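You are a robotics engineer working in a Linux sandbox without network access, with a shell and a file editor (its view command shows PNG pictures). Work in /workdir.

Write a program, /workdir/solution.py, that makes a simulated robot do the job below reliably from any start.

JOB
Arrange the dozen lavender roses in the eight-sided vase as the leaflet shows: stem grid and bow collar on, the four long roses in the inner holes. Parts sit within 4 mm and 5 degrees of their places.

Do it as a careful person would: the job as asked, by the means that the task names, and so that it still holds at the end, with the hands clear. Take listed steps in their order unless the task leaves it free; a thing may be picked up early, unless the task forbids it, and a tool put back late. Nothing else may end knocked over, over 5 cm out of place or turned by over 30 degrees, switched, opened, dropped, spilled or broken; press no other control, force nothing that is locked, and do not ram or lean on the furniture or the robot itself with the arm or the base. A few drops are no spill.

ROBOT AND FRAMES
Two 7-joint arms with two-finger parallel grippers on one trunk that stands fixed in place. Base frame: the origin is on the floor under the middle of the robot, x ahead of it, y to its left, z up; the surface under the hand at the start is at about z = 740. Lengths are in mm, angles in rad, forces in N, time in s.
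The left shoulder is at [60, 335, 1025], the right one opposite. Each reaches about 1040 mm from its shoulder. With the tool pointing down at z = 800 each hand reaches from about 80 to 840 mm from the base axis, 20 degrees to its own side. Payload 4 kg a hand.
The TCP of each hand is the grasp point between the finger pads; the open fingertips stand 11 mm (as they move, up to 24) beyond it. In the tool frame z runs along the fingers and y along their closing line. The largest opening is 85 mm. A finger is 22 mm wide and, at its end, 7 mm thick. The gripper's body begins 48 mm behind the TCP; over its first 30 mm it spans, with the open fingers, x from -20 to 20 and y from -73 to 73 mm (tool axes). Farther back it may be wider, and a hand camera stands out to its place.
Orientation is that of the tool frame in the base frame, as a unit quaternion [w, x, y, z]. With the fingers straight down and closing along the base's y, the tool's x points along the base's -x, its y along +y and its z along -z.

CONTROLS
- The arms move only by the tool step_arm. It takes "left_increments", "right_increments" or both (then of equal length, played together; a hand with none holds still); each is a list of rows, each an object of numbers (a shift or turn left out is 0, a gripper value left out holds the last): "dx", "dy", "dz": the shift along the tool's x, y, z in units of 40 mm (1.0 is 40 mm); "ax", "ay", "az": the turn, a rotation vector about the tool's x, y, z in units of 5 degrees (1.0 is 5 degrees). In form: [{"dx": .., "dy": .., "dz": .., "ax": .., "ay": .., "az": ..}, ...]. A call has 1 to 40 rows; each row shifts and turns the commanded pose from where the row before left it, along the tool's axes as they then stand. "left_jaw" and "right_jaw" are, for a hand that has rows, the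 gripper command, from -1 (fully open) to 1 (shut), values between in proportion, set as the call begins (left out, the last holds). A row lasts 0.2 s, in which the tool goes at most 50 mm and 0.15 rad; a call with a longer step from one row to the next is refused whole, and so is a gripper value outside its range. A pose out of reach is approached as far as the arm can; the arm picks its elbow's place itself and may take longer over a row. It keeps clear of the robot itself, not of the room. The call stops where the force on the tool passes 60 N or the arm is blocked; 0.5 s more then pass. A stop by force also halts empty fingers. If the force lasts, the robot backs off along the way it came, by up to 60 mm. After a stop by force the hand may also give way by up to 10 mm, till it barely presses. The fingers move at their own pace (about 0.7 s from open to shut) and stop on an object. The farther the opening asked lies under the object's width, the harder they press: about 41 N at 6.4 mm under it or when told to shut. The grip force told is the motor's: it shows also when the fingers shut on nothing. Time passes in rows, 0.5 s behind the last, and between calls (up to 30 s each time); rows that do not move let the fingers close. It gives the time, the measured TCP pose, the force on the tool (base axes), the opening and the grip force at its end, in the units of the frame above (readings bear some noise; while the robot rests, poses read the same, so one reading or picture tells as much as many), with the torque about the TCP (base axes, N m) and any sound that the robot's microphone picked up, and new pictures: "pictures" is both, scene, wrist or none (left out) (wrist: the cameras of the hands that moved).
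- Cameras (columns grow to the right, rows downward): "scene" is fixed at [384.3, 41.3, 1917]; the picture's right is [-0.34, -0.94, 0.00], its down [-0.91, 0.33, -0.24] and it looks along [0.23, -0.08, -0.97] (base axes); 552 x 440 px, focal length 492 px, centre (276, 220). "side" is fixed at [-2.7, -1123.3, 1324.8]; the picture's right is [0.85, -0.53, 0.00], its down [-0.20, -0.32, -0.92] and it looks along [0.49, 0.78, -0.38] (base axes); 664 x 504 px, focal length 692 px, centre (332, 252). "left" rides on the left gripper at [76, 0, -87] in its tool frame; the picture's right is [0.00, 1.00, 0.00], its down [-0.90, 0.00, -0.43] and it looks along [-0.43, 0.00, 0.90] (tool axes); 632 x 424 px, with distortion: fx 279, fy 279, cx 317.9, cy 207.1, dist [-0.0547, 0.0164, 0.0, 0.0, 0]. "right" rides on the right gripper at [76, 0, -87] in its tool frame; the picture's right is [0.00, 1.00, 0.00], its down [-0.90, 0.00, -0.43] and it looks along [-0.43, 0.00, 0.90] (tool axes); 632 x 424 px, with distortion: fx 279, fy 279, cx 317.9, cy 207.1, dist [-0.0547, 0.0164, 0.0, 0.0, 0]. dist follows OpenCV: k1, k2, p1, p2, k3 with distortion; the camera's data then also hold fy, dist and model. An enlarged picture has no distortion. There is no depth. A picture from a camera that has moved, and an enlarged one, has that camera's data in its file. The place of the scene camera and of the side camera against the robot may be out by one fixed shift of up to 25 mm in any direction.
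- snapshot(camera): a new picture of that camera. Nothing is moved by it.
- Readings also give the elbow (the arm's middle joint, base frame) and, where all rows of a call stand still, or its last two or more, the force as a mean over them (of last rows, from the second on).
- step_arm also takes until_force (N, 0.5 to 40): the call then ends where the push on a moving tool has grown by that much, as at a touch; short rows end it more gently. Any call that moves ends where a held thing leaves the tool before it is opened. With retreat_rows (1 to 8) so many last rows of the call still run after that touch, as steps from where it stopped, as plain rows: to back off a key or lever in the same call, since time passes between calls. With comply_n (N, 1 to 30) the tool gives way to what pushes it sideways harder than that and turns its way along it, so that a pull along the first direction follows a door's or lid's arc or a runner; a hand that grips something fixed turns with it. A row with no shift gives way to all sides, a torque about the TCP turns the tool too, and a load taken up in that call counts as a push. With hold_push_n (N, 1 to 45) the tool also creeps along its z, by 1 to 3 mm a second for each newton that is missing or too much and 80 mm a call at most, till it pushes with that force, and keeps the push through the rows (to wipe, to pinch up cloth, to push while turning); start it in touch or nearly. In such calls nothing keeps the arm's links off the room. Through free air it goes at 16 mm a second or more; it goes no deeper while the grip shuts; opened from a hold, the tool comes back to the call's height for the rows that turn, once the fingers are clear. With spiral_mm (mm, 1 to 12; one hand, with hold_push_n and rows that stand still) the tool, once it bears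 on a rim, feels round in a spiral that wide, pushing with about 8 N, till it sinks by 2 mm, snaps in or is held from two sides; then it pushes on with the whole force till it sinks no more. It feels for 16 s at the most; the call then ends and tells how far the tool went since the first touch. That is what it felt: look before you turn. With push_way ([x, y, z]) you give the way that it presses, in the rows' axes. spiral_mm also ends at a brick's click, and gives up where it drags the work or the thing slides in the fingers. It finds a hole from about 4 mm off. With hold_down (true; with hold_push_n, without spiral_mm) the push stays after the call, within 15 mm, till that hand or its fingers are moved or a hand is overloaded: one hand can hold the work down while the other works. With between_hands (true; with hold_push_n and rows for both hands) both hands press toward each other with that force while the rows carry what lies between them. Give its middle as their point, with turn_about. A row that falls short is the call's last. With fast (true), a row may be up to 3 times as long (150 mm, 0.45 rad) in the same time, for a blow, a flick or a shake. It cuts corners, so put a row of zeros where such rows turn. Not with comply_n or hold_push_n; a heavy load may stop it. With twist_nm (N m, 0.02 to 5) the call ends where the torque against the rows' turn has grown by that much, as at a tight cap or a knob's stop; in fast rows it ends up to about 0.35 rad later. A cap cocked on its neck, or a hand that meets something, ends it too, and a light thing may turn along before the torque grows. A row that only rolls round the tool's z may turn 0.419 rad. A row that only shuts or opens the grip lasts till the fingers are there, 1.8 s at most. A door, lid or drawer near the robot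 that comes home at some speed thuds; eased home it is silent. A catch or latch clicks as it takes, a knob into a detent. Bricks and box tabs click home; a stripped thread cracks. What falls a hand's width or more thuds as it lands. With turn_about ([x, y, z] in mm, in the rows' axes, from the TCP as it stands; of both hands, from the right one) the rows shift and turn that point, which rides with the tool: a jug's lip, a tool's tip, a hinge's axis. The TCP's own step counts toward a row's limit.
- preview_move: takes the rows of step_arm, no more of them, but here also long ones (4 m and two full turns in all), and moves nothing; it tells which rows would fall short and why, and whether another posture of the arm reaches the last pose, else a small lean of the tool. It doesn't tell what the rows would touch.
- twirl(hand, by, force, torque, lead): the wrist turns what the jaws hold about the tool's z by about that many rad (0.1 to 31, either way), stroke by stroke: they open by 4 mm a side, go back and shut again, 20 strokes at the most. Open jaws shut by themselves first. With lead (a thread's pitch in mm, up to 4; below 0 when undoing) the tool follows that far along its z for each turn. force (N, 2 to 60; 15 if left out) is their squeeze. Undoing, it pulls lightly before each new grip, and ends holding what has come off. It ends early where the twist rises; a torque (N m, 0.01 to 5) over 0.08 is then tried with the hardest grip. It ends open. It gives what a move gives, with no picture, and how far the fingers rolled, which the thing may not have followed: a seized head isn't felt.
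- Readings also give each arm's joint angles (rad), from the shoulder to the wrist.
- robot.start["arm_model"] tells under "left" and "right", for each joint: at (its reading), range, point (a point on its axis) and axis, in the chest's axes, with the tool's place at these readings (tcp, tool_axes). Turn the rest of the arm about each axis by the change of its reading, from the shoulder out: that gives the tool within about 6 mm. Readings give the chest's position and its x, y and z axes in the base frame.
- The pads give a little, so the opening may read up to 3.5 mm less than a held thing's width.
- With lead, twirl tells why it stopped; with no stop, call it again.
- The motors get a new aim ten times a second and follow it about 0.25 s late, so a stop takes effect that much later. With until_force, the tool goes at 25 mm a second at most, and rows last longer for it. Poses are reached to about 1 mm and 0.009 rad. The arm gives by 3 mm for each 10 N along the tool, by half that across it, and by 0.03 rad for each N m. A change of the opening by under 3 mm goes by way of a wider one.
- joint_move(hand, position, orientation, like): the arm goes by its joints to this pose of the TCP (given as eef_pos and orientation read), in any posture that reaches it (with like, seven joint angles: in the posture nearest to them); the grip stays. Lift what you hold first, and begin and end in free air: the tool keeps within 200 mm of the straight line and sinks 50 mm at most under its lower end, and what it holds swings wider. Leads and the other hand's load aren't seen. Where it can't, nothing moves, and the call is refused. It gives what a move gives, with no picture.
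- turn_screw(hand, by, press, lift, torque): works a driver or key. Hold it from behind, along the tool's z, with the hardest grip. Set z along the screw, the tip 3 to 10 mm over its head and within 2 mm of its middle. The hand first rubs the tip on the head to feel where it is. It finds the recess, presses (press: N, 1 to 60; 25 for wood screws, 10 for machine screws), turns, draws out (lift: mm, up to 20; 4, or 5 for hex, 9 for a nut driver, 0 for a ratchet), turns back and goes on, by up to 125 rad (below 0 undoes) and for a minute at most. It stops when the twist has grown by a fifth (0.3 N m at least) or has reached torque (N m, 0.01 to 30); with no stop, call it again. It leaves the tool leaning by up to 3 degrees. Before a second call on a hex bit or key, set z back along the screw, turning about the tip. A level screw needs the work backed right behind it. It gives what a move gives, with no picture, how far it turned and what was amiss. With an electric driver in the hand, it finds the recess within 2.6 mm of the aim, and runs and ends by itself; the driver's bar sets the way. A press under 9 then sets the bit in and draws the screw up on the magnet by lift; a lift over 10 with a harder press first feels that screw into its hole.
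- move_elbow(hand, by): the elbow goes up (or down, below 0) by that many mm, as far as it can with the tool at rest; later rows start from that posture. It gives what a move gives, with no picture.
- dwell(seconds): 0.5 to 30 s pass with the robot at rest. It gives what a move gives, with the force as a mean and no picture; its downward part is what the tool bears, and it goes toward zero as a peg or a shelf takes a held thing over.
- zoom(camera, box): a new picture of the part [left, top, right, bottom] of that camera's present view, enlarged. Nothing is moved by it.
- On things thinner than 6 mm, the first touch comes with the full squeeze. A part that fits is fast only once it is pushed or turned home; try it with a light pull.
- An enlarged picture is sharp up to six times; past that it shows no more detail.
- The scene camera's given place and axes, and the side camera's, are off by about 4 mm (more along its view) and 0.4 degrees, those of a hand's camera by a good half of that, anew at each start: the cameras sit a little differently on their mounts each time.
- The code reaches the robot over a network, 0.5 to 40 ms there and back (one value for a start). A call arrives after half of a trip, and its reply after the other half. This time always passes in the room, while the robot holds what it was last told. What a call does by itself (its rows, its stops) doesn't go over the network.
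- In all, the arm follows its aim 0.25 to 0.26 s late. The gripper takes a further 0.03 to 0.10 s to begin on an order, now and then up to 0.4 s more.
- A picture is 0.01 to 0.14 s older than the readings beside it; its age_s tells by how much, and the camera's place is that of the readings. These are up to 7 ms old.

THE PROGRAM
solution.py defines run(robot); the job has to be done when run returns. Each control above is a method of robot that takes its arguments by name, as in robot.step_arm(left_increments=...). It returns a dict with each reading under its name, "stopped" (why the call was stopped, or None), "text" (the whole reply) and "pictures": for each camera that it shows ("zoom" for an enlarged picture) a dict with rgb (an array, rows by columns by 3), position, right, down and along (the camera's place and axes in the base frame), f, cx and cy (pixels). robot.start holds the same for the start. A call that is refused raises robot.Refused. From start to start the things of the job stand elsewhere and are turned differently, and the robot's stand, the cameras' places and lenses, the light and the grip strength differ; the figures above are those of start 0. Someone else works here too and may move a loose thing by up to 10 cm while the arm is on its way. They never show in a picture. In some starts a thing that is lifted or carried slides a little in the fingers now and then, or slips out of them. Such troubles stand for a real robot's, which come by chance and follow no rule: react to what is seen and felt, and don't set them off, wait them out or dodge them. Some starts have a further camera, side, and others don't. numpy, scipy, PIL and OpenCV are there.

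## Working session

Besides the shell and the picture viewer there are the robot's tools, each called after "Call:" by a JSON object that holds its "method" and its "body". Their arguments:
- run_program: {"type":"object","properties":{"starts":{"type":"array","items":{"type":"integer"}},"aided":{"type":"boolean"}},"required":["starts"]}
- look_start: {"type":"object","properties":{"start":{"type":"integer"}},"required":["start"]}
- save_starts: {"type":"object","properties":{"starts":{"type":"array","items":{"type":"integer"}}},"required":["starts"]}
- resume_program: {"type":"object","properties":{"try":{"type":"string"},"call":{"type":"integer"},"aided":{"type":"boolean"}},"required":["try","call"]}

Start 0 reads:
time: 0.0
left_eef_pos: [440.8, 131.0, 1083.1]
left_orientation: [0.001, 0.001, 1.0, 0.0]
left_wrist_force: [-0.6, 1.0, 0.3]
left_ft_torque: [0.0, -0.02, -0.02]
left_gripper_width: 85.1
left_finger_force: 0.2
left_joint angles: [0.084, 0.333, -0.571, 1.391, 0.18, 1.468, 2.496]
left_elbow: [192.4, 326.3, 1425.4]
right_eef_pos: [407.6, -212.9, 1096.3]
right_orientation: [0.0, 0.001, 1.0, 0.0]
right_wrist_force: [0.4, -0.2, -0.4]
right_ft_torque: [0.0, 0.0, -0.01]
right_gripper_width: 85.1
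right_finger_force: 0.3
right_joint angles: [-0.4, 0.222, -0.902, 1.534, 0.175, 1.47, 2.632]
right_elbow: [136.8, -372.1, 1437.0]
chest position: [-0.0, -0.1, 1024.7]
chest axes: [[1.0, -0.0004, 0.0], [0.0004, 1.0, 0.0], [0.0, 0.0, 1.0]]
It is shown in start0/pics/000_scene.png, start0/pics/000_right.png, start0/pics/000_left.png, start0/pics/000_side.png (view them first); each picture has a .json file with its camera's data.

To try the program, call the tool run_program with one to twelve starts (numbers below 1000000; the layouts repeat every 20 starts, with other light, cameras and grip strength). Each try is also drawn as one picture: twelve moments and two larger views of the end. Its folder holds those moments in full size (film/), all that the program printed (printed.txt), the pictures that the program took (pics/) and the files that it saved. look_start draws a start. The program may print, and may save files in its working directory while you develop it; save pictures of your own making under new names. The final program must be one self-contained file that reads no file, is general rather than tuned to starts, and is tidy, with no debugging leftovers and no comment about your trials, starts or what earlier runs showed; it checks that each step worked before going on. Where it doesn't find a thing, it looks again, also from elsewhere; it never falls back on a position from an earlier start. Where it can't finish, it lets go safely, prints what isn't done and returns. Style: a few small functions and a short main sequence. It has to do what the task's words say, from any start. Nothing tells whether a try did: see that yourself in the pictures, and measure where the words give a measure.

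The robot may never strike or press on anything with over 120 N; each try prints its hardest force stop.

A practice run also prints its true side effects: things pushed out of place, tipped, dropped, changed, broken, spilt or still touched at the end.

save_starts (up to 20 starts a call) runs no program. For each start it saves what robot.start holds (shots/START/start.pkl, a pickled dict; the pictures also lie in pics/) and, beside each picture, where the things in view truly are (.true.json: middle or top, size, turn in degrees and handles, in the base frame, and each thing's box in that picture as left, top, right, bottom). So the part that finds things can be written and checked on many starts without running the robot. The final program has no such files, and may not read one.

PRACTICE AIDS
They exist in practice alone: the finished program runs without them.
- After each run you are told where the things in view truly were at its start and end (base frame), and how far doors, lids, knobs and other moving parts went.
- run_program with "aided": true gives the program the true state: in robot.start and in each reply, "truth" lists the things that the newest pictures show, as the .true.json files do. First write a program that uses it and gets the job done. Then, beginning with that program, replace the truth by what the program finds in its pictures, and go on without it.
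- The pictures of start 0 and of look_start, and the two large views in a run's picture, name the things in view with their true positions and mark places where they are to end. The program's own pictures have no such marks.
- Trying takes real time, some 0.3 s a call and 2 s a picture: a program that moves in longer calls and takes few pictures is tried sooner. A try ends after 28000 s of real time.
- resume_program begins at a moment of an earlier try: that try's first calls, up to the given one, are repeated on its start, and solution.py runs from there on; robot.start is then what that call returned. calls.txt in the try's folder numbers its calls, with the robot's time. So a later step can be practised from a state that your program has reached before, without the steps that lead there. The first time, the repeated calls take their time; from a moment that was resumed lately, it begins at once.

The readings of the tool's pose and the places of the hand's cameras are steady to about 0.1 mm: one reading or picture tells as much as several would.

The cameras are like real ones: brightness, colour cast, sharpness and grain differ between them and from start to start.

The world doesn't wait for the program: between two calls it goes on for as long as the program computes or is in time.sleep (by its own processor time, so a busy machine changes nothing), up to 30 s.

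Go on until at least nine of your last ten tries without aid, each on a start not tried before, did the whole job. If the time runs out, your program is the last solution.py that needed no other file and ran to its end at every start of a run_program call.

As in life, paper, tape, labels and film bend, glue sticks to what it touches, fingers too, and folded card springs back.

```bash
cd /workdir; ls -laR . | head -60; for f in start0/pics/*.json; do echo $f; cat $f; echo; done; nproc; free -g; python3 -V
```

```text
.:
total 16
drwxr-xr-x  4 agent agent 4096 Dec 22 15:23 .
drwxr-xr-x 22 root  root  4096 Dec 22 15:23 ..
drwxr-xr-x  2 agent agent 4096 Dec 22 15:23 pics
drwxr-xr-x  3 agent agent 4096 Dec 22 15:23 start0

./pics:
total 8
drwxr-xr-x 2 agent agent 4096 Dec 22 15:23 .
drwxr-xr-x 4 agent agent 4096 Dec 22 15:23 ..

./start0:
total 12
drwxr-xr-x 3 agent agent 4096 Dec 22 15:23 .
drwxr-xr-x 4 agent agent 4096 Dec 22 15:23 ..
drwxr-xr-x 2 agent agent 4096 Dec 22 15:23 pics

./start0/pics:
total 1544
drwxr-xr-x 2 agent agent   4096 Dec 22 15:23 .
drwxr-xr-x 3 agent agent   4096 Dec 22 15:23 ..
-rw-r--r-- 1 agent agent    267 Jan  1  1970 000_left.json
-rw-r--r-- 1 agent agent 353208 Jan  1  1970 000_left.png
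-rw-r--r-- 1 agent agent    265 Jan  1  1970 000_right.json
-rw-r--r-- 1 agent agent 355518 Jan  1  1970 000_right.png
-rw-r--r-- 1 agent agent    194 Jan  1  1970 000_scene.json
-rw-r--r-- 1 agent agent 382446 Jan  1  1970 000_scene.png
-rw-r--r-- 1 agent agent    194 Jan  1  1970 000_side.json
-rw-r--r-- 1 agent agent 457766 Jan  1  1970 000_side.png
start0/pics/000_left.json
{"position": [364.7, 130.2, 1170.9], "right": [0.0028, 1.0, -0.0002], "down": [0.9016, -0.0024, 0.4325], "along": [0.4325, -0.0013, -0.9016], "f": 279.0, "cx": 317.9, "cy": 207.1, "fy": 279.0, "dist": [-0.0547, 0.0164, 0.0, 0.0, 0], "model": "radial", "age_s": 0.039}
start0/pics/000_right.json
{"position": [332.7, -212.9, 1182.8], "right": [0.0021, 1.0, 0.0004], "down": [0.9024, -0.0021, 0.431], "along": [0.431, -0.0005, -0.9024], "f": 279.0, "cx": 317.9, "cy": 207.1, "fy": 279.0, "dist": [-0.0547, 0.0164, 0.0, 0.0, 0], "model": "radial", "age_s": 0.042}
start0/pics/000_scene.json
{"position": [384.3, 41.3, 1917.0], "right": [-0.336, -0.9419, 0.0], "down": [-0.9145, 0.3263, -0.2392], "along": [0.2253, -0.0804, -0.971], "f": 492.1, "cx": 276.0, "cy": 220.0, "age_s": 0.028}
start0/pics/000_side.json
{"position": [-2.7, -1123.3, 1324.8], "right": [0.847, -0.5315, 0.0], "down": [-0.2036, -0.3244, -0.9237], "along": [0.491, 0.7824, -0.383], "f": 692.4, "cx": 332.0, "cy": 252.0, "age_s": 0.042}
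2
               total        used        free      shared  buff/cache   available
Mem:               3           0           3           0           0           3
Swap:              0           0           0
Python 3.13.15
```

View /workdir/start0/pics/000_scene.png

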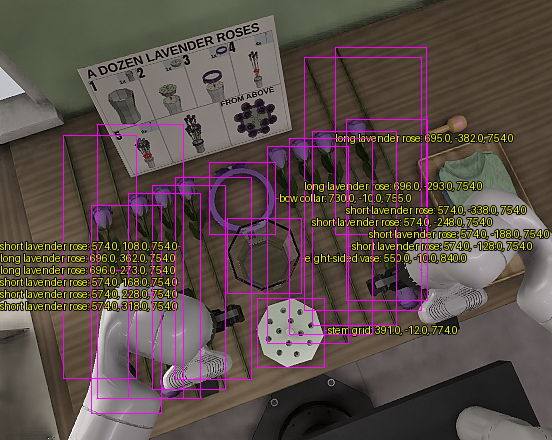

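View /workdir/start0/pics/000_right.png

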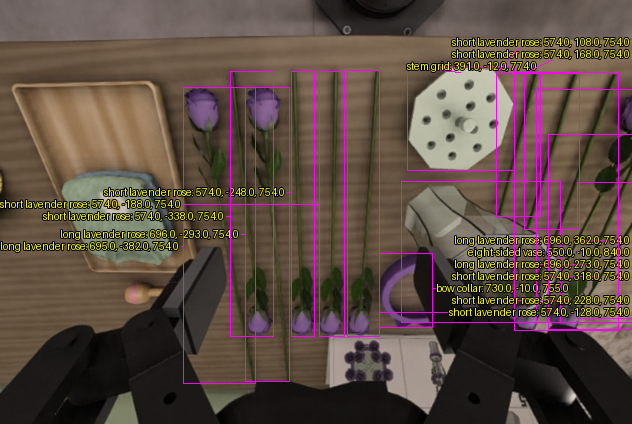

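View /workdir/start0/pics/000_left.png

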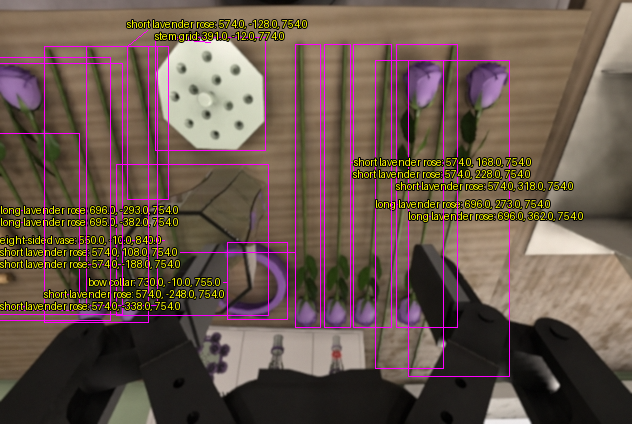

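View /workdir/start0/pics/000_side.png

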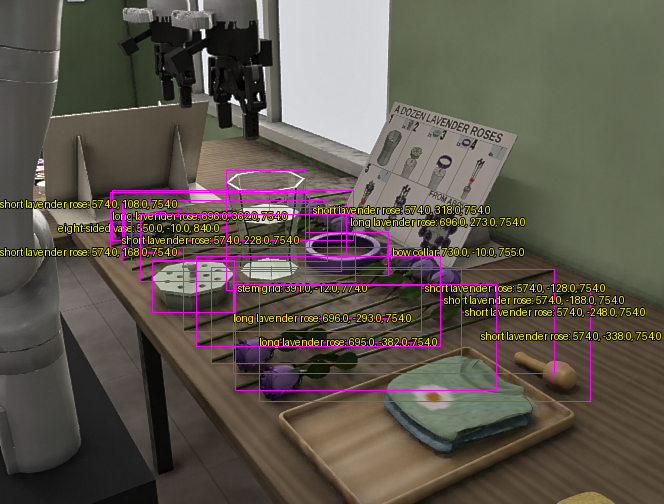

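Call:
{"method": "save_starts", "body": {"starts": [0,1,2,3,4,5,6,7,8,9,10,11,12,13,14,15,16,17,18,19]}}

```text
shots/0: start.pkl, pics/000_scene.true.json, pics/000_right.true.json, pics/000_left.true.json, pics/000_side.true.json
shots/1: start.pkl, pics/000_scene.true.json, pics/000_right.true.json, pics/000_left.true.json, pics/000_side.true.json
shots/2: start.pkl, pics/000_scene.true.json, pics/000_right.true.json, pics/000_left.true.json, pics/000_side.true.json
shots/3: start.pkl, pics/000_scene.true.json, pics/000_right.true.json, pics/000_left.true.json, pics/000_side.true.json
shots/4: start.pkl, pics/000_scene.true.json, pics/000_right.true.json, pics/000_left.true.json, pics/000_side.true.json
shots/5: start.pkl, pics/000_scene.true.json, pics/000_right.true.json, pics/000_left.true.json, pics/000_side.true.json
shots/6: start.pkl, pics/000_scene.true.json, pics/000_right.true.json, pics/000_left.true.json, pics/000_side.true.json
shots/7: start.pkl, pics/000_scene.true.json, pics/000_right.true.json, pics/000_left.true.json, pics/000_side.true.json
shots/8: start.pkl, pics/000_scene.true.json, pics/000_right.true.json, pics/000_left.true.json, pics/000_side.true.json
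shots/9: start.pkl, pics/000_scene.true.json, pics/000_right.true.json, pics/000_left.true.json, pics/000_side.true.json
shots/10: start.pkl, pics/000_scene.true.json, pics/000_right.true.json, pics/000_left.true.json, pics/000_side.true.json
shots/11: start.pkl, pics/000_scene.true.json, pics/000_right.true.json, pics/000_left.true.json, pics/000_side.true.json
shots/12: start.pkl, pics/000_scene.true.json, pics/000_right.true.json, pics/000_left.true.json, pics/000_side.true.json
shots/13: start.pkl, pics/000_scene.true.json, pics/000_right.true.json, pics/000_left.true.json, pics/000_side.true.json
shots/14: start.pkl, pics/000_scene.true.json, pics/000_right.true.json, pics/000_left.true.json, pics/000_side.true.json
shots/15: start.pkl, pics/000_scene.true.json, pics/000_right.true.json, pics/000_left.true.json, pics/000_side.true.json
shots/16: start.pkl, pics/000_scene.true.json, pics/000_right.true.json, pics/000_left.true.json, pics/000_side.true.json
shots/17: start.pkl, pics/000_scene.true.json, pics/000_right.true.json, pics/000_left.true.json, pics/000_side.true.json
shots/18: start.pkl, pics/000_scene.true.json, pics/000_right.true.json, pics/000_left.true.json, pics/000_side.true.json
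shots/19: start.pkl, pics/000_scene.true.json, pics/000_right.true.json, pics/000_left.true.json, pics/000_side.true.json
```

```bash
cd /workdir; ls -R shots | head -40; cat shots/0/pics/*scene.true.json; pip list 2>/dev/null
```

```text
shots:
0
1
10
11
12
13
14
15
16
17
18
19
2
3
4
5
6
7
8
9

shots/0:
pics
start.pkl

shots/0/pics:
000_left.json
000_left.png
000_left.true.json
000_right.json
000_right.png
000_right.true.json
000_scene.json
000_scene.png
000_scene.true.json
000_side.json
000_side.png
000_side.true.json

{"time_s": 0.0, "things": [{"name": "eight-sided vase", "centre": [550.0, -10.0, 840.0], "size": [148.0, 148.0, 200.0], "yaw": -68.0, "tilt": 0, "foot_top_z": [740.0, 940.0], "box": [227, 218, 301, 293]}, {"name": "stem grid", "centre": [391.0, -12.0, 774.0], "size": [150.0, 150.0, 69.0], "yaw": -70.0, "tilt": 0, "foot_top_z": [740.0, 809.0], "box": [257, 298, 324, 367]}, {"name": "bow collar", "centre": [730.0, -10.0, 755.0], "size": [162.0, 175.0, 31.0], "yaw": 90.0, "tilt": 0, "foot_top_z": [740.0, 771.0], "box": [209, 162, 275, 234]}, {"name": "long lavender rose", "centre": [696.0, 362.0, 754.0], "size": [50.0, 50.0, 699.0], "yaw": 180.0, "tilt": 88, "foot_top_z": [718.0, 790.0], "box": [63, 135, 136, 378]}, {"name": "long lavender rose", "centre": [696.0, 273.0, 754.0], "size": [50.0, 50.0, 699.0], "yaw": 180.0, "tilt": 88, "foot_top_z": [718.0, 790.0], "box": [97, 124, 183, 398]}, {"name": "long lavender rose", "centre": [696.0, -293.0, 754.0], "size": [50.0, 50.0, 699.0], "yaw": 180.0, "tilt": 88, "foot_top_z": [718.0, 790.0], "box": [304, 57, 421, 310]}, {"name": "long lavender rose", "centre": [695.0, -382.0, 754.0], "size": [50.0, 50.0, 699.0], "yaw": 180.0, "tilt": 88, "foot_top_z": [718.0, 790.0], "box": [335, 47, 426, 234]}, {"name": "short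 lavender rose", "centre": [574.0, 318.0, 754.0], "size": [50.0, 50.0, 499.0], "yaw": 0.0, "tilt": 87, "foot_top_z": [718.0, 790.0], "box": [91, 205, 161, 413]}, {"name": "short lavender rose", "centre": [574.0, 228.0, 754.0], "size": [50.0, 50.0, 499.0], "yaw": 0.0, "tilt": 87, "foot_top_z": [718.0, 790.0], "box": [128, 193, 200, 398]}, {"name": "short lavender rose", "centre": [574.0, 168.0, 754.0], "size": [50.0, 50.0, 499.0], "yaw": 0.0, "tilt": 87, "foot_top_z": [718.0, 790.0], "box": [152, 185, 225, 389]}, {"name": "short lavender rose", "centre": [574.0, 108.0, 754.0], "size": [50.0, 50.0, 499.0], "yaw": 0.0, "tilt": 87, "foot_top_z": [718.0, 790.0], "box": [175, 177, 251, 379]}, {"name": "short lavender rose", "centre": [574.0, -128.0, 754.0], "size": [50.0, 50.0, 499.0], "yaw": 0.0, "tilt": 87, "foot_top_z": [718.0, 790.0], "box": [267, 146, 348, 343]}, {"name": "short lavender rose", "centre": [574.0, -188.0, 754.0], "size": [50.0, 50.0, 499.0], "yaw": 0.0, "tilt": 87, "foot_top_z": [718.0, 790.0], "box": [289, 138, 372, 334]}, {"name": "short lavender rose", "centre": [574.0, -248.0, 754.0], "size": [50.0, 50.0, 499.0], "yaw": 0.0, "tilt": 87, "foot_top_z": [718.0, 790.0], "box": [312, 131, 396, 325]}, {"name": "short lavender rose", "centre": [574.0, -338.0, 754.0], "size": [50.0, 50.0, 499.0], "yaw": 0.0, "tilt": 87, "foot_top_z": [718.0, 790.0], "box": [346, 119, 427, 300]}]}
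```

```bash
cd /workdir; cat > show_truth.py <<'E'
import json,sys,pickle,glob
for s in range(20):
    th={}
    for f in glob.glob(f'shots/{s}/pics/*.true.json'):
        for t in json.load(open(f))['things']:
            th[(t['name'],tuple(t['centre']))]=t
    print('== start',s)
    for k in sorted(th, key=lambda k:(k[0],k[1][1])):
        t=th[k]; print('  ',t['name'][:16].ljust(16),t['centre'],t['size'],t['yaw'],t['tilt'],t['foot_top_z'],{a:b for a,b in t.items() if a not in('name','centre','size','yaw','tilt','foot_top_z','box')})
E
python3 show_truth.py | head -150
python3 - <<'E'
import pickle
d=pickle.load(open('/workdir/shots/0/start.pkl','rb'))
for k,v in d.items():
    if k!='pictures': print(k,v)
print({k:{a:b for a,b in v.items() if a!='rgb'} for k,v in d['pictures'].items()})
import cv2,scipy,numpy;print(cv2.__version__,scipy.__version__,numpy.__version__)
E
```

```text
== start 0
   bow collar       [730.0, -10.0, 755.0] [162.0, 175.0, 31.0] 90.0 0 [740.0, 771.0] {}
   eight-sided vase [550.0, -10.0, 840.0] [148.0, 148.0, 200.0] -68.0 0 [740.0, 940.0] {}
   long lavender ro [695.0, -382.0, 754.0] [50.0, 50.0, 699.0] 180.0 88 [718.0, 790.0] {}
   long lavender ro [696.0, -293.0, 754.0] [50.0, 50.0, 699.0] 180.0 88 [718.0, 790.0] {}
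   long lavender ro [696.0, 273.0, 754.0] [50.0, 50.0, 699.0] 180.0 88 [718.0, 790.0] {}
   long lavender ro [696.0, 362.0, 754.0] [50.0, 50.0, 699.0] 180.0 88 [718.0, 790.0] {}
   short lavender r [574.0, -338.0, 754.0] [50.0, 50.0, 499.0] 0.0 87 [718.0, 790.0] {}
   short lavender r [574.0, -248.0, 754.0] [50.0, 50.0, 499.0] 0.0 87 [718.0, 790.0] {}
   short lavender r [574.0, -188.0, 754.0] [50.0, 50.0, 499.0] 0.0 87 [718.0, 790.0] {}
   short lavender r [574.0, -128.0, 754.0] [50.0, 50.0, 499.0] 0.0 87 [718.0, 790.0] {}
   short lavender r [574.0, 108.0, 754.0] [50.0, 50.0, 499.0] 0.0 87 [718.0, 790.0] {}
   short lavender r [574.0, 168.0, 754.0] [50.0, 50.0, 499.0] 0.0 87 [718.0, 790.0] {}
   short lavender r [574.0, 228.0, 754.0] [50.0, 50.0, 499.0] 0.0 87 [718.0, 790.0] {}
   short lavender r [574.0, 318.0, 754.0] [50.0, 50.0, 499.0] 0.0 87 [718.0, 790.0] {}
   stem grid        [391.0, -12.0, 774.0] [150.0, 150.0, 69.0] -70.0 0 [740.0, 809.0] {}
== start 1
   bow collar       [630.0, 140.0, 755.0] [162.0, 175.0, 31.0] 90.0 0 [740.0, 771.0] {}
   eight-sided vase [441.0, 143.0, 840.0] [148.0, 148.0, 200.0] -86.0 0 [740.0, 940.0] {}
   long lavender ro [596.0, -232.0, 754.0] [50.0, 50.0, 699.0] 180.0 88 [718.0, 790.0] {}
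   long lavender ro [596.0, -143.0, 754.0] [50.0, 50.0, 699.0] 180.0 88 [718.0, 790.0] {}
   long lavender ro [596.0, 423.0, 754.0] [50.0, 50.0, 699.0] 180.0 88 [718.0, 790.0] {}
   long lavender ro [596.0, 512.0, 754.0] [50.0, 50.0, 699.0] 180.0 88 [718.0, 790.0] {}
   short lavender r [474.0, -188.0, 754.0] [50.0, 50.0, 499.0] 0.0 87 [718.0, 790.0] {}
   short lavender r [474.0, -98.0, 754.0] [50.0, 50.0, 499.0] 0.0 87 [718.0, 790.0] {}
   short lavender r [474.0, -38.0, 754.0] [50.0, 50.0, 499.0] 0.0 87 [718.0, 790.0] {}
   short lavender r [474.0, 22.0, 754.0] [50.0, 50.0, 499.0] 0.0 87 [718.0, 790.0] {}
   short lavender r [474.0, 258.0, 754.0] [50.0, 50.0, 499.0] 0.0 87 [718.0, 790.0] {}
   short lavender r [474.0, 318.0, 754.0] [50.0, 50.0, 499.0] 0.0 87 [718.0, 790.0] {}
   short lavender r [474.0, 378.0, 754.0] [50.0, 50.0, 499.0] 0.0 87 [718.0, 790.0] {}
   short lavender r [474.0, 468.0, 754.0] [50.0, 50.0, 499.0] 0.0 87 [718.0, 790.0] {}
   stem grid        [292.0, 140.0, 774.0] [150.0, 150.0, 69.0] -68.0 0 [740.0, 809.0] {}
== start 2
   bow collar       [630.0, 40.0, 755.0] [162.0, 175.0, 31.0] 90.0 0 [740.0, 771.0] {}
   eight-sided vase [450.0, 40.0, 840.0] [148.0, 148.0, 200.0] -68.0 0 [740.0, 940.0] {}
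   folded baby t-sh [463.0, -508.0, 775.0] [163.0, 178.0, 20.0] -90.0 0 [763.0, 787.0] {}
   long lavender ro [595.0, -332.0, 754.0] [50.0, 50.0, 699.0] 180.0 88 [718.0, 790.0] {}
   long lavender ro [596.0, -243.0, 754.0] [50.0, 50.0, 699.0] 180.0 88 [718.0, 790.0] {}
   long lavender ro [596.0, 323.0, 754.0] [50.0, 50.0, 699.0] 180.0 88 [718.0, 790.0] {}
   long lavender ro [596.0, 412.0, 754.0] [50.0, 50.0, 699.0] 180.0 88 [718.0, 790.0] {}
   short lavender r [474.0, -288.0, 754.0] [50.0, 50.0, 499.0] 0.0 87 [718.0, 790.0] {}
   short lavender r [474.0, -198.0, 754.0] [50.0, 50.0, 499.0] 0.0 87 [718.0, 790.0] {}
   short lavender r [474.0, -138.0, 754.0] [50.0, 50.0, 499.0] 0.0 87 [718.0, 790.0] {}
   short lavender r [474.0, -78.0, 754.0] [50.0, 50.0, 499.0] 0.0 87 [718.0, 790.0] {}
   short lavender r [474.0, 158.0, 754.0] [50.0, 50.0, 499.0] 0.0 87 [718.0, 790.0] {}
   short lavender r [474.0, 218.0, 754.0] [50.0, 50.0, 499.0] 0.0 87 [718.0, 790.0] {}
   short lavender r [474.0, 278.0, 754.0] [50.0, 50.0, 499.0] 0.0 87 [718.0, 790.0] {}
   short lavender r [474.0, 368.0, 754.0] [50.0, 50.0, 499.0] 0.0 87 [718.0, 790.0] {}
   stem grid        [292.0, 40.0, 774.0] [150.0, 150.0, 69.0] -68.0 0 [740.0, 809.0] {}
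== start 3
   bow collar       [680.0, 90.0, 755.0] [162.0, 175.0, 31.0] 90.0 0 [740.0, 771.0] {}
   eight-sided vase [500.0, 90.0, 840.0] [148.0, 148.0, 200.0] -68.0 0 [740.0, 940.0] {}
   long lavender ro [646.0, -282.0, 754.0] [50.0, 50.0, 699.0] 180.0 88 [718.0, 790.0] {}
   long lavender ro [646.0, -193.0, 754.0] [50.0, 50.0, 699.0] 180.0 88 [718.0, 790.0] {}
   long lavender ro [646.0, 373.0, 754.0] [50.0, 50.0, 699.0] 180.0 88 [718.0, 790.0] {}
   long lavender ro [646.0, 462.0, 754.0] [50.0, 50.0, 699.0] 180.0 88 [718.0, 790.0] {}
   short lavender r [524.0, -238.0, 754.0] [50.0, 50.0, 499.0] 0.0 87 [718.0, 790.0] {}
   short lavender r [524.0, -148.0, 754.0] [50.0, 50.0, 499.0] 0.0 87 [718.0, 790.0] {}
   short lavender r [524.0, -88.0, 754.0] [50.0, 50.0, 499.0] 0.0 87 [718.0, 790.0] {}
   short lavender r [524.0, -28.0, 754.0] [50.0, 50.0, 499.0] 0.0 87 [718.0, 790.0] {}
   short lavender r [524.0, 208.0, 754.0] [50.0, 50.0, 499.0] 0.0 87 [718.0, 790.0] {}
   short lavender r [524.0, 268.0, 754.0] [50.0, 50.0, 499.0] 0.0 87 [718.0, 790.0] {}
   short lavender r [524.0, 328.0, 754.0] [50.0, 50.0, 499.0] 0.0 87 [718.0, 790.0] {}
   short lavender r [524.0, 418.0, 754.0] [50.0, 50.0, 499.0] 0.0 87 [718.0, 790.0] {}
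   stem grid        [340.0, 88.0, 774.0] [150.0, 150.0, 69.0] -71.0 0 [740.0, 809.0] {}
== start 4
   bow collar       [730.0, 90.0, 755.0] [162.0, 175.0, 31.0] 90.0 0 [740.0, 771.0] {}
   eight-sided vase [550.0, 90.0, 840.0] [148.0, 148.0, 200.0] -68.0 0 [740.0, 940.0] {}
   long lavender ro [696.0, -282.0, 754.0] [50.0, 50.0, 699.0] 180.0 88 [718.0, 790.0] {}
   long lavender ro [696.0, -193.0, 754.0] [50.0, 50.0, 699.0] 180.0 88 [718.0, 790.0] {}
   long lavender ro [696.0, 373.0, 754.0] [50.0, 50.0, 699.0] 180.0 88 [718.0, 790.0] {}
   long lavender ro [696.0, 462.0, 754.0] [50.0, 50.0, 699.0] 180.0 88 [718.0, 790.0] {}
   short lavender r [574.0, -238.0, 754.0] [50.0, 50.0, 499.0] 0.0 87 [718.0, 790.0] {}
   short lavender r [574.0, -148.0, 754.0] [50.0, 50.0, 499.0] 0.0 87 [718.0, 790.0] {}
   short lavender r [574.0, -88.0, 754.0] [50.0, 50.0, 499.0] 0.0 87 [718.0, 790.0] {}
   short lavender r [574.0, -28.0, 754.0] [50.0, 50.0, 499.0] 0.0 87 [718.0, 790.0] {}
   short lavender r [574.0, 208.0, 754.0] [50.0, 50.0, 499.0] 0.0 87 [718.0, 790.0] {}
   short lavender r [574.0, 268.0, 754.0] [50.0, 50.0, 499.0] 0.0 87 [718.0, 790.0] {}
   short lavender r [574.0, 328.0, 754.0] [50.0, 50.0, 499.0] 0.0 87 [718.0, 790.0] {}
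   short lavender r [574.0, 418.0, 754.0] [50.0, 50.0, 499.0] 0.0 87 [718.0, 790.0] {}
   stem grid        [392.0, 90.0, 774.0] [150.0, 150.0, 69.0] -68.0 0 [740.0, 809.0] {}
== start 5
   bow collar       [630.0, 40.0, 755.0] [162.0, 175.0, 31.0] 90.0 0 [740.0, 771.0] {}
   eight-sided vase [450.0, 40.0, 840.0] [148.0, 148.0, 200.0] -67.0 0 [740.0, 940.0] {}
   long lavender ro [596.0, -332.0, 754.0] [50.0, 50.0, 699.0] 180.0 88 [718.0, 790.0] {}
   long lavender ro [596.0, -243.0, 754.0] [50.0, 50.0, 699.0] 180.0 88 [718.0, 790.0] {}
   long lavender ro [596.0, 323.0, 754.0] [50.0, 50.0, 699.0] 180.0 88 [718.0, 790.0] {}
   long lavender ro [596.0, 412.0, 754.0] [50.0, 50.0, 699.0] 180.0 88 [718.0, 790.0] {}
   short lavender r [474.0, -288.0, 754.0] [50.0, 50.0, 499.0] 0.0 87 [718.0, 790.0] {}
   short lavender r [474.0, -198.0, 754.0] [50.0, 50.0, 499.0] 0.0 87 [718.0, 790.0] {}
   short lavender r [474.0, -138.0, 754.0] [50.0, 50.0, 499.0] 0.0 87 [718.0, 790.0] {}
   short lavender r [474.0, -78.0, 754.0] [50.0, 50.0, 499.0] 0.0 87 [718.0, 790.0] {}
   short lavender r [474.0, 158.0, 754.0] [50.0, 50.0, 499.0] 0.0 87 [718.0, 790.0] {}
   short lavender r [474.0, 218.0, 754.0] [50.0, 50.0, 499.0] 0.0 87 [718.0, 790.0] {}
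   short lavender r [474.0, 278.0, 754.0] [50.0, 50.0, 499.0] 0.0 87 [718.0, 790.0] {}
   short lavender r [474.0, 368.0, 754.0] [50.0, 50.0, 499.0] 0.0 87 [718.0, 790.0] {}
   stem grid        [292.0, 40.0, 774.0] [150.0, 150.0, 69.0] -67.0 0 [740.0, 809.0] {}
== start 6
   bow collar       [630.0, 40.0, 755.0] [162.0, 175.0, 31.0] 90.0 0 [740.0, 771.0] {}
   eight-sided vase [450.0, 40.0, 840.0] [148.0, 148.0, 200.0] -68.0 0 [740.0, 940.0] {}
   long lavender ro [595.0, -332.0, 754.0] [50.0, 50.0, 699.0] 180.0 88 [718.0, 790.0] {}
   long lavender ro [596.0, -243.0, 754.0] [50.0, 50.0, 699.0] 180.0 88 [718.0, 790.0] {}
   long lavender ro [596.0, 323.0, 754.0] [50.0, 50.0, 699.0] 180.0 88 [718.0, 790.0] {}
   long lavender ro [596.0, 412.0, 754.0] [50.0, 50.0, 699.0] 180.0 88 [718.0, 790.0] {}
   short lavender r [474.0, -288.0, 754.0] [50.0, 50.0, 499.0] 0.0 87 [718.0, 790.0] {}
   short lavender r [474.0, -198.0, 754.0] [50.0, 50.0, 499.0] 0.0 87 [718.0, 790.0] {}
   short lavender r [474.0, -138.0, 754.0] [50.0, 50.0, 499.0] 0.0 87 [718.0, 790.0] {}
   short lavender r [474.0, -78.0, 754.0] [50.0, 50.0, 499.0] 0.0 87 [718.0, 790.0] {}
   short lavender r [474.0, 158.0, 754.0] [50.0, 50.0, 499.0] 0.0 87 [718.0, 790.0] {}
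   short lavender r [474.0, 218.0, 754.0] [50.0, 50.0, 499.0] 0.0 87 [718.0, 790.0] {}
   short lavender r [474.0, 278.0, 754.0] [50.0, 50.0, 499.0] 0.0 87 [718.0, 790.0] {}
   short lavender r [474.0, 368.0, 754.0] [50.0, 50.0, 499.0] 0.0 87 [718.0, 790.0] {}
   stem grid        [292.0, 40.0, 774.0] [150.0, 150.0, 69.0] -68.0 0 [740.0, 809.0] {}
== start 7
   bow collar       [630.0, 40.0, 755.0] [162.0, 175.0, 31.0] 90.0 0 [740.0, 771.0] {}
   eight-sided vase [450.0, 40.0, 840.0] [148.0, 148.0, 200.0] -68.0 0 [740.0, 940.0] {}
   folded baby t-sh [463.0, -508.0, 775.0] [163.0, 178.0, 20.0] -90.0 0 [763.0, 787.0] {}
   long lavender ro [595.0, -332.0, 754.0] [50.0, 50.0, 699.0] 180.0 88 [718.0, 790.0] {}
   long lavender ro [596.0, -243.0, 754.0] [50.0, 50.0, 699.0] 180.0 88 [718.0, 790.0] {}
   long lavender ro [596.0, 323.0, 754.0] [50.0, 50.0, 699.0] 180.0 88 [718.0, 790.0] {}
   long lavender ro [596.0, 412.0, 754.0] [50.0, 50.0, 699.0] 180.0 88 [718.0, 790.0] {}
   short lavender r [474.0, -288.0, 754.0] [50.0, 50.0, 499.0] 0.0 87 [718.0, 790.0] {}
   short lavender r [474.0, -198.0, 754.0] [50.0, 50.0, 499.0] 0.0 87 [718.0, 790.0] {}
   short lavender r [474.0, -138.0, 754.0] [50.0, 50.0, 499.0] 0.0 87 [718.0, 790.0] {}
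   short lavender r [474.0, -78.0, 754.0] [50.0, 50.0, 499.0] 0.0 87 [718.0, 790.0] {}
   short lavender r [474.0, 158.0, 754.0] [50.0, 50.0, 499.0] 0.0 87 [718.0, 790.0] {}
   short lavender r [474.0, 218.0, 754.0] [50.0, 50.0, 499.0] 0.0 87 [718.0, 790.0] {}
   short lavender r [474.0, 278.0, 754.0] [50.0, 50.0, 499.0] 0.0 87 [718.0, 790.0] {}
   short lavender r [474.0, 368.0, 754.0] [50.0, 50.0, 499.0] 0.0 87 [718.0, 790.0] {}
   stem grid        [292.0, 40.0, 774.0] [150.0, 150.0, 69.0] -68.0 0 [740.0, 809.0] {}
== start 8
   bow collar       [630.0, 90.0, 755.0] [162.0, 175.0, 31.0] 90.0 0 [740.0, 771.0] {}
   eight-sided vase [450.0, 90.0, 840.0] [148.0, 148.0, 200.0] -68.0 0 [740.0, 940.0] {}
   long lavender ro [596.0, -282.0, 754.0] [50.0, 50.0, 699.0] 180.0 88 [718.0, 790.0] {}
   long lavender ro [596.0, -193.0, 754.0] [50.0, 50.0, 699.0] 180.0 88 [718.0, 790.0] {}
   long lavender ro [596.0, 373.0, 754.0] [50.0, 50.0, 699.0] 180.0 88 [718.0, 790.0] {}
   long lavender ro [596.0, 462.0, 754.0] [50.0, 50.0, 699.0] 180.0 88 [718.0, 790.0] {}
   short lavender r [474.0, -238.0, 754.0] [50.0, 50.0, 499.0] 0.0 87 [718.0, 790.0] {}
   short lavender r [474.0, -148.0, 754.0] [50.0, 50.0, 499.0] 0.0 87 [718.0, 790.0] {}
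   short lavender r [474.0, -88.0, 754.0] [50.0, 50.0, 499.0] 0.0 87 [718.0, 790.0] {}
   short lavender r [474.0, -28.0, 754.0] [50.0, 50.0, 499.0] 0.0 87 [718.0, 790.0] {}
   short lavender r [474.0, 208.0, 754.0] [50.0, 50.0, 499.0] 0.0 87 [718.0, 790.0] {}
   short lavender r [474.0, 268.0, 754.0] [50.0, 50.0, 499.0] 0.0 87 [718.0, 790.0] {}
   short lavender r [474.0, 328.0, 754.0] [50.0, 50.0, 499.0] 0.0 87 [718.0, 790.0] {}
   short lavender r [474.0, 418.0, 754.0] [50.0, 50.0, 499.0] 0.0 87 [718.0, 790.0] {}
   stem grid        [282.0, 90.0, 774.0] [150.0, 150.0, 69.0] -69.0 0 [740.0, 809.0] {}
== start 9
   bow collar       [680.0, 40.0, 755.0] [162.0, 175.0, 31.0] 90.0 0 [740.0, 771.0] {}
   eight-sided vase [500.0, 40.0, 840.0] [148.0, 148.0, 200.0] -68.0 0 [740.0, 940.0] {}
   long lavender ro [645.0, -332.0, 754.0] [50.0, 50.0, 699.0] 180.0 88 [718.0, 790.0] {}
stopped None
text time: 0.0
left_eef_pos: [440.8, 131.0, 1083.1]
left_orientation: [0.001, 0.001, 1.0, 0.0]
left_wrist_force: [-0.6, 1.0, 0.3]
left_ft_torque: [0.0, -0.02, -0.02]
left_gripper_width: 85.1
left_finger_force: 0.2
left_joint angles: [0.084, 0.333, -0.571, 1.391, 0.18, 1.468, 2.496]
left_elbow: [192.4, 326.3, 1425.4]
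right_eef_pos: [407.6, -212.9, 1096.3]
right_orientation: [0.0, 0.001, 1.0, 0.0]
right_wrist_force: [0.4, -0.2, -0.4]
right_ft_torque: [0.0, 0.0, -0.01]
right_gripper_width: 85.1
right_finger_force: 0.3
right_joint angles: [-0.4, 0.222, -0.902, 1.534, 0.175, 1.47, 2.632]
right_elbow: [136.8, -372.1, 1437.0]
chest position: [-0.0, -0.1, 1024.7]
chest axes: [[1.0, -0.0004, 0.0], [0.0004, 1.0, 0.0], [0.0, 0.0, 1.0]]
time 0.0
left_eef_pos [440.8, 131.0, 1083.1]
left_orientation [0.001, 0.001, 1.0, 0.0]
left_wrist_force [-0.6, 1.0, 0.3]
left_ft_torque [0.0, -0.02, -0.02]
left_gripper_width 85.1
left_finger_force 0.2
left_joint angles [0.084, 0.333, -0.571, 1.391, 0.18, 1.468, 2.496]
left_elbow [192.4, 326.3, 1425.4]
right_eef_pos [407.6, -212.9, 1096.3]
right_orientation [0.0, 0.001, 1.0, 0.0]
right_wrist_force [0.4, -0.2, -0.4]
right_ft_torque [0.0, 0.0, -0.01]
right_gripper_width 85.1
right_finger_force 0.3
right_joint angles [-0.4, 0.222, -0.902, 1.534, 0.175, 1.47, 2.632]
right_elbow [136.8, -372.1, 1437.0]
chest position [-0.0, -0.1, 1024.7]
chest axes [[1.0, -0.0004, 0.0], [0.0004, 1.0, 0.0], [0.0, 0.0, 1.0]]
arm_model {'left': {'at': [0.08308, 0.33301, -0.57072, 1.39103, 0.17977, 1.46712, 2.49582], 'range': [[-3.05433, 3.05433], [-2.19911, 2.19911], [-3.05433, 3.05433], [0.03491, 2.53073], [-3.05433, 3.05433], [-2.04204, 2.04204], [-3.05433, 3.05433]], 'point': [[60.0, 330.0, -128.4], [60.4, 335.4, 0.0], [129.5, 336.0, 198.8], [194.4, 325.2, 398.8], [356.1, 195.2, 378.7], [440.1, 131.5, 367.9], [440.4, 131.4, 200.5]], 'axis': [[0.0, 0.0, -1.0], [0.083, 0.9965, 0.0], [0.3258, -0.0271, 0.9451], [0.5787, 0.7962, -0.1766], [0.7939, -0.5995, -0.1017], [0.6028, 0.7979, 0.0013], [0.0022, -0.0001, -1.0]], 'slides': [False, False, False, False, False, False, False], 'tcp': [440.7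, 131.4, 58.4], 'tool_axes': [[-1.0, 0.0012, -0.0022], [0.0012, 1.0, -0.0001], [0.0022, -0.0001, -1.0]]}, 'right': {'at': [-0.39985, 0.22096, -0.90303, 1.53484, 0.17383, 1.46939, 2.63231], 'range': [[-3.05433, 3.05433], [-2.19911, 2.19911], [-3.05433, 3.05433], [0.03491, 2.53073], [-3.05433, 3.05433], [-2.04204, 2.04204], [-3.05433, 3.05433]], 'point': [[60.0, -330.0, -128.4], [57.9, -335.0, 0.0], [97.9, -358.8, 205.3], [137.4, -371.2, 411.6], [315.6, -264.6, 391.8], [407.5, -213.2, 381.1], [407.5, -212.9, 213.6]], 'axis': [[0.0, 0.0, 1.0], [0.3893, 0.9211, 0.0], [-0.2019, 0.0853, -0.9757], [-0.4646, 0.8687, 0.1721], [-0.8689, -0.4846, 0.1006], [-0.4871, 0.8734, 0.0001], [-0.0005, -0.0004, 1.0]], 'slides': [False, False, False, False, False, False, False], 'tcp': [407.6, -212.9, 71.6], 'tool_axes': [[-1.0, 0.0005, -0.0005], [0.0005, 1.0, 0.0004], [0.0005, 0.0004, -1.0]]}}
{'scene': {'position': array([ 384.3,   41.3, 1917. ]), 'right': array([-0.336 , -0.9419,  0.    ]), 'down': array([-0.9145,  0.3263, -0.2392]), 'along': array([ 0.2253, -0.0804, -0.971 ]), 'f': 492.1, 'cx': 276.0, 'cy': 220.0, 'age_s': 0.028}, 'right': {'position': array([ 332.7, -212.9, 1182.8]), 'right': array([2.1e-03, 1.0e+00, 4.0e-04]), 'down': array([ 0.9024, -0.0021,  0.431 ]), 'along': array([ 4.310e-01, -5.000e-04, -9.024e-01]), 'f': 279.0, 'cx': 317.9, 'cy': 207.1, 'fy': 279.0, 'dist': array([-0.0547,  0.0164,  0.    ,  0.    ,  0.    ]), 'model': 'radial', 'age_s': 0.042}, 'left': {'position': array([ 364.7,  130.2, 1170.9]), 'right': array([ 2.8e-03,  1.0e+00, -2.0e-04]), 'down': array([ 0.9016, -0.0024,  0.4325]), 'along': array([ 0.4325, -0.0013, -0.9016]), 'f': 279.0, 'cx': 317.9, 'cy': 207.1, 'fy': 279.0, 'dist': array([-0.0547,  0.0164,  0.    ,  0.    ,  0.    ]), 'model': 'radial', 'age_s':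 0.039}, 'side': {'position': array([   -2.7, -1123.3,  1324.8]), 'right': array([ 0.847 , -0.5315,  0.    ]), 'down': array([-0.2036, -0.3244, -0.9237]), 'along': array([ 0.491 ,  0.7824, -0.383 ]), 'f': 692.4, 'cx': 332.0, 'cy': 252.0, 'age_s': 0.042}}
4.12.0 1.16.1 2.3.5Traceback (most recent call last):
  File "/workdir/show_truth.py", line 9, in <module>
    t=th[k]; print('  ',t['name'][:16].ljust(16),t['centre'],t['size'],t['yaw'],t['tilt'],t['foot_top_z'],{a:b for a,b in t.items() if a not in('name','centre','size','yaw','tilt','foot_top_z','box')})
             ~~~~~^^^^^^^^^^^^^^^^^^^^^^^^^^^^^^^^^^^^^^^^^^^^^^^^^^^^^^^^^^^^^^^^^^^^^^^^^^^^^^^^^^^^^^^^^^^^^^^^^^^^^^^^^^^^^^^^^^^^^^^^^^^^^^^^^^^^^^^^^^^^^^^^^^^^^^^^^^^^^^^^^^^^^^^^^^^^^^^^^^^^^^^
BrokenPipeError: [Errno 32] Broken pipe
```

```bash
cd /workdir; python3 - <<'E'
from PIL import Image
for n,rng in enumerate([range(0,9),range(9,20)]):
    W=Image.new('RGB',(552*3,440*4))
    for i,s in enumerate(rng):
        W.paste(Image.open(f'shots/{s}/pics/000_scene.png'),(552*(i%3),440*(i//3)))
    W.save(f'pics/m{n}.png')
E
```

```text
(no output)
```

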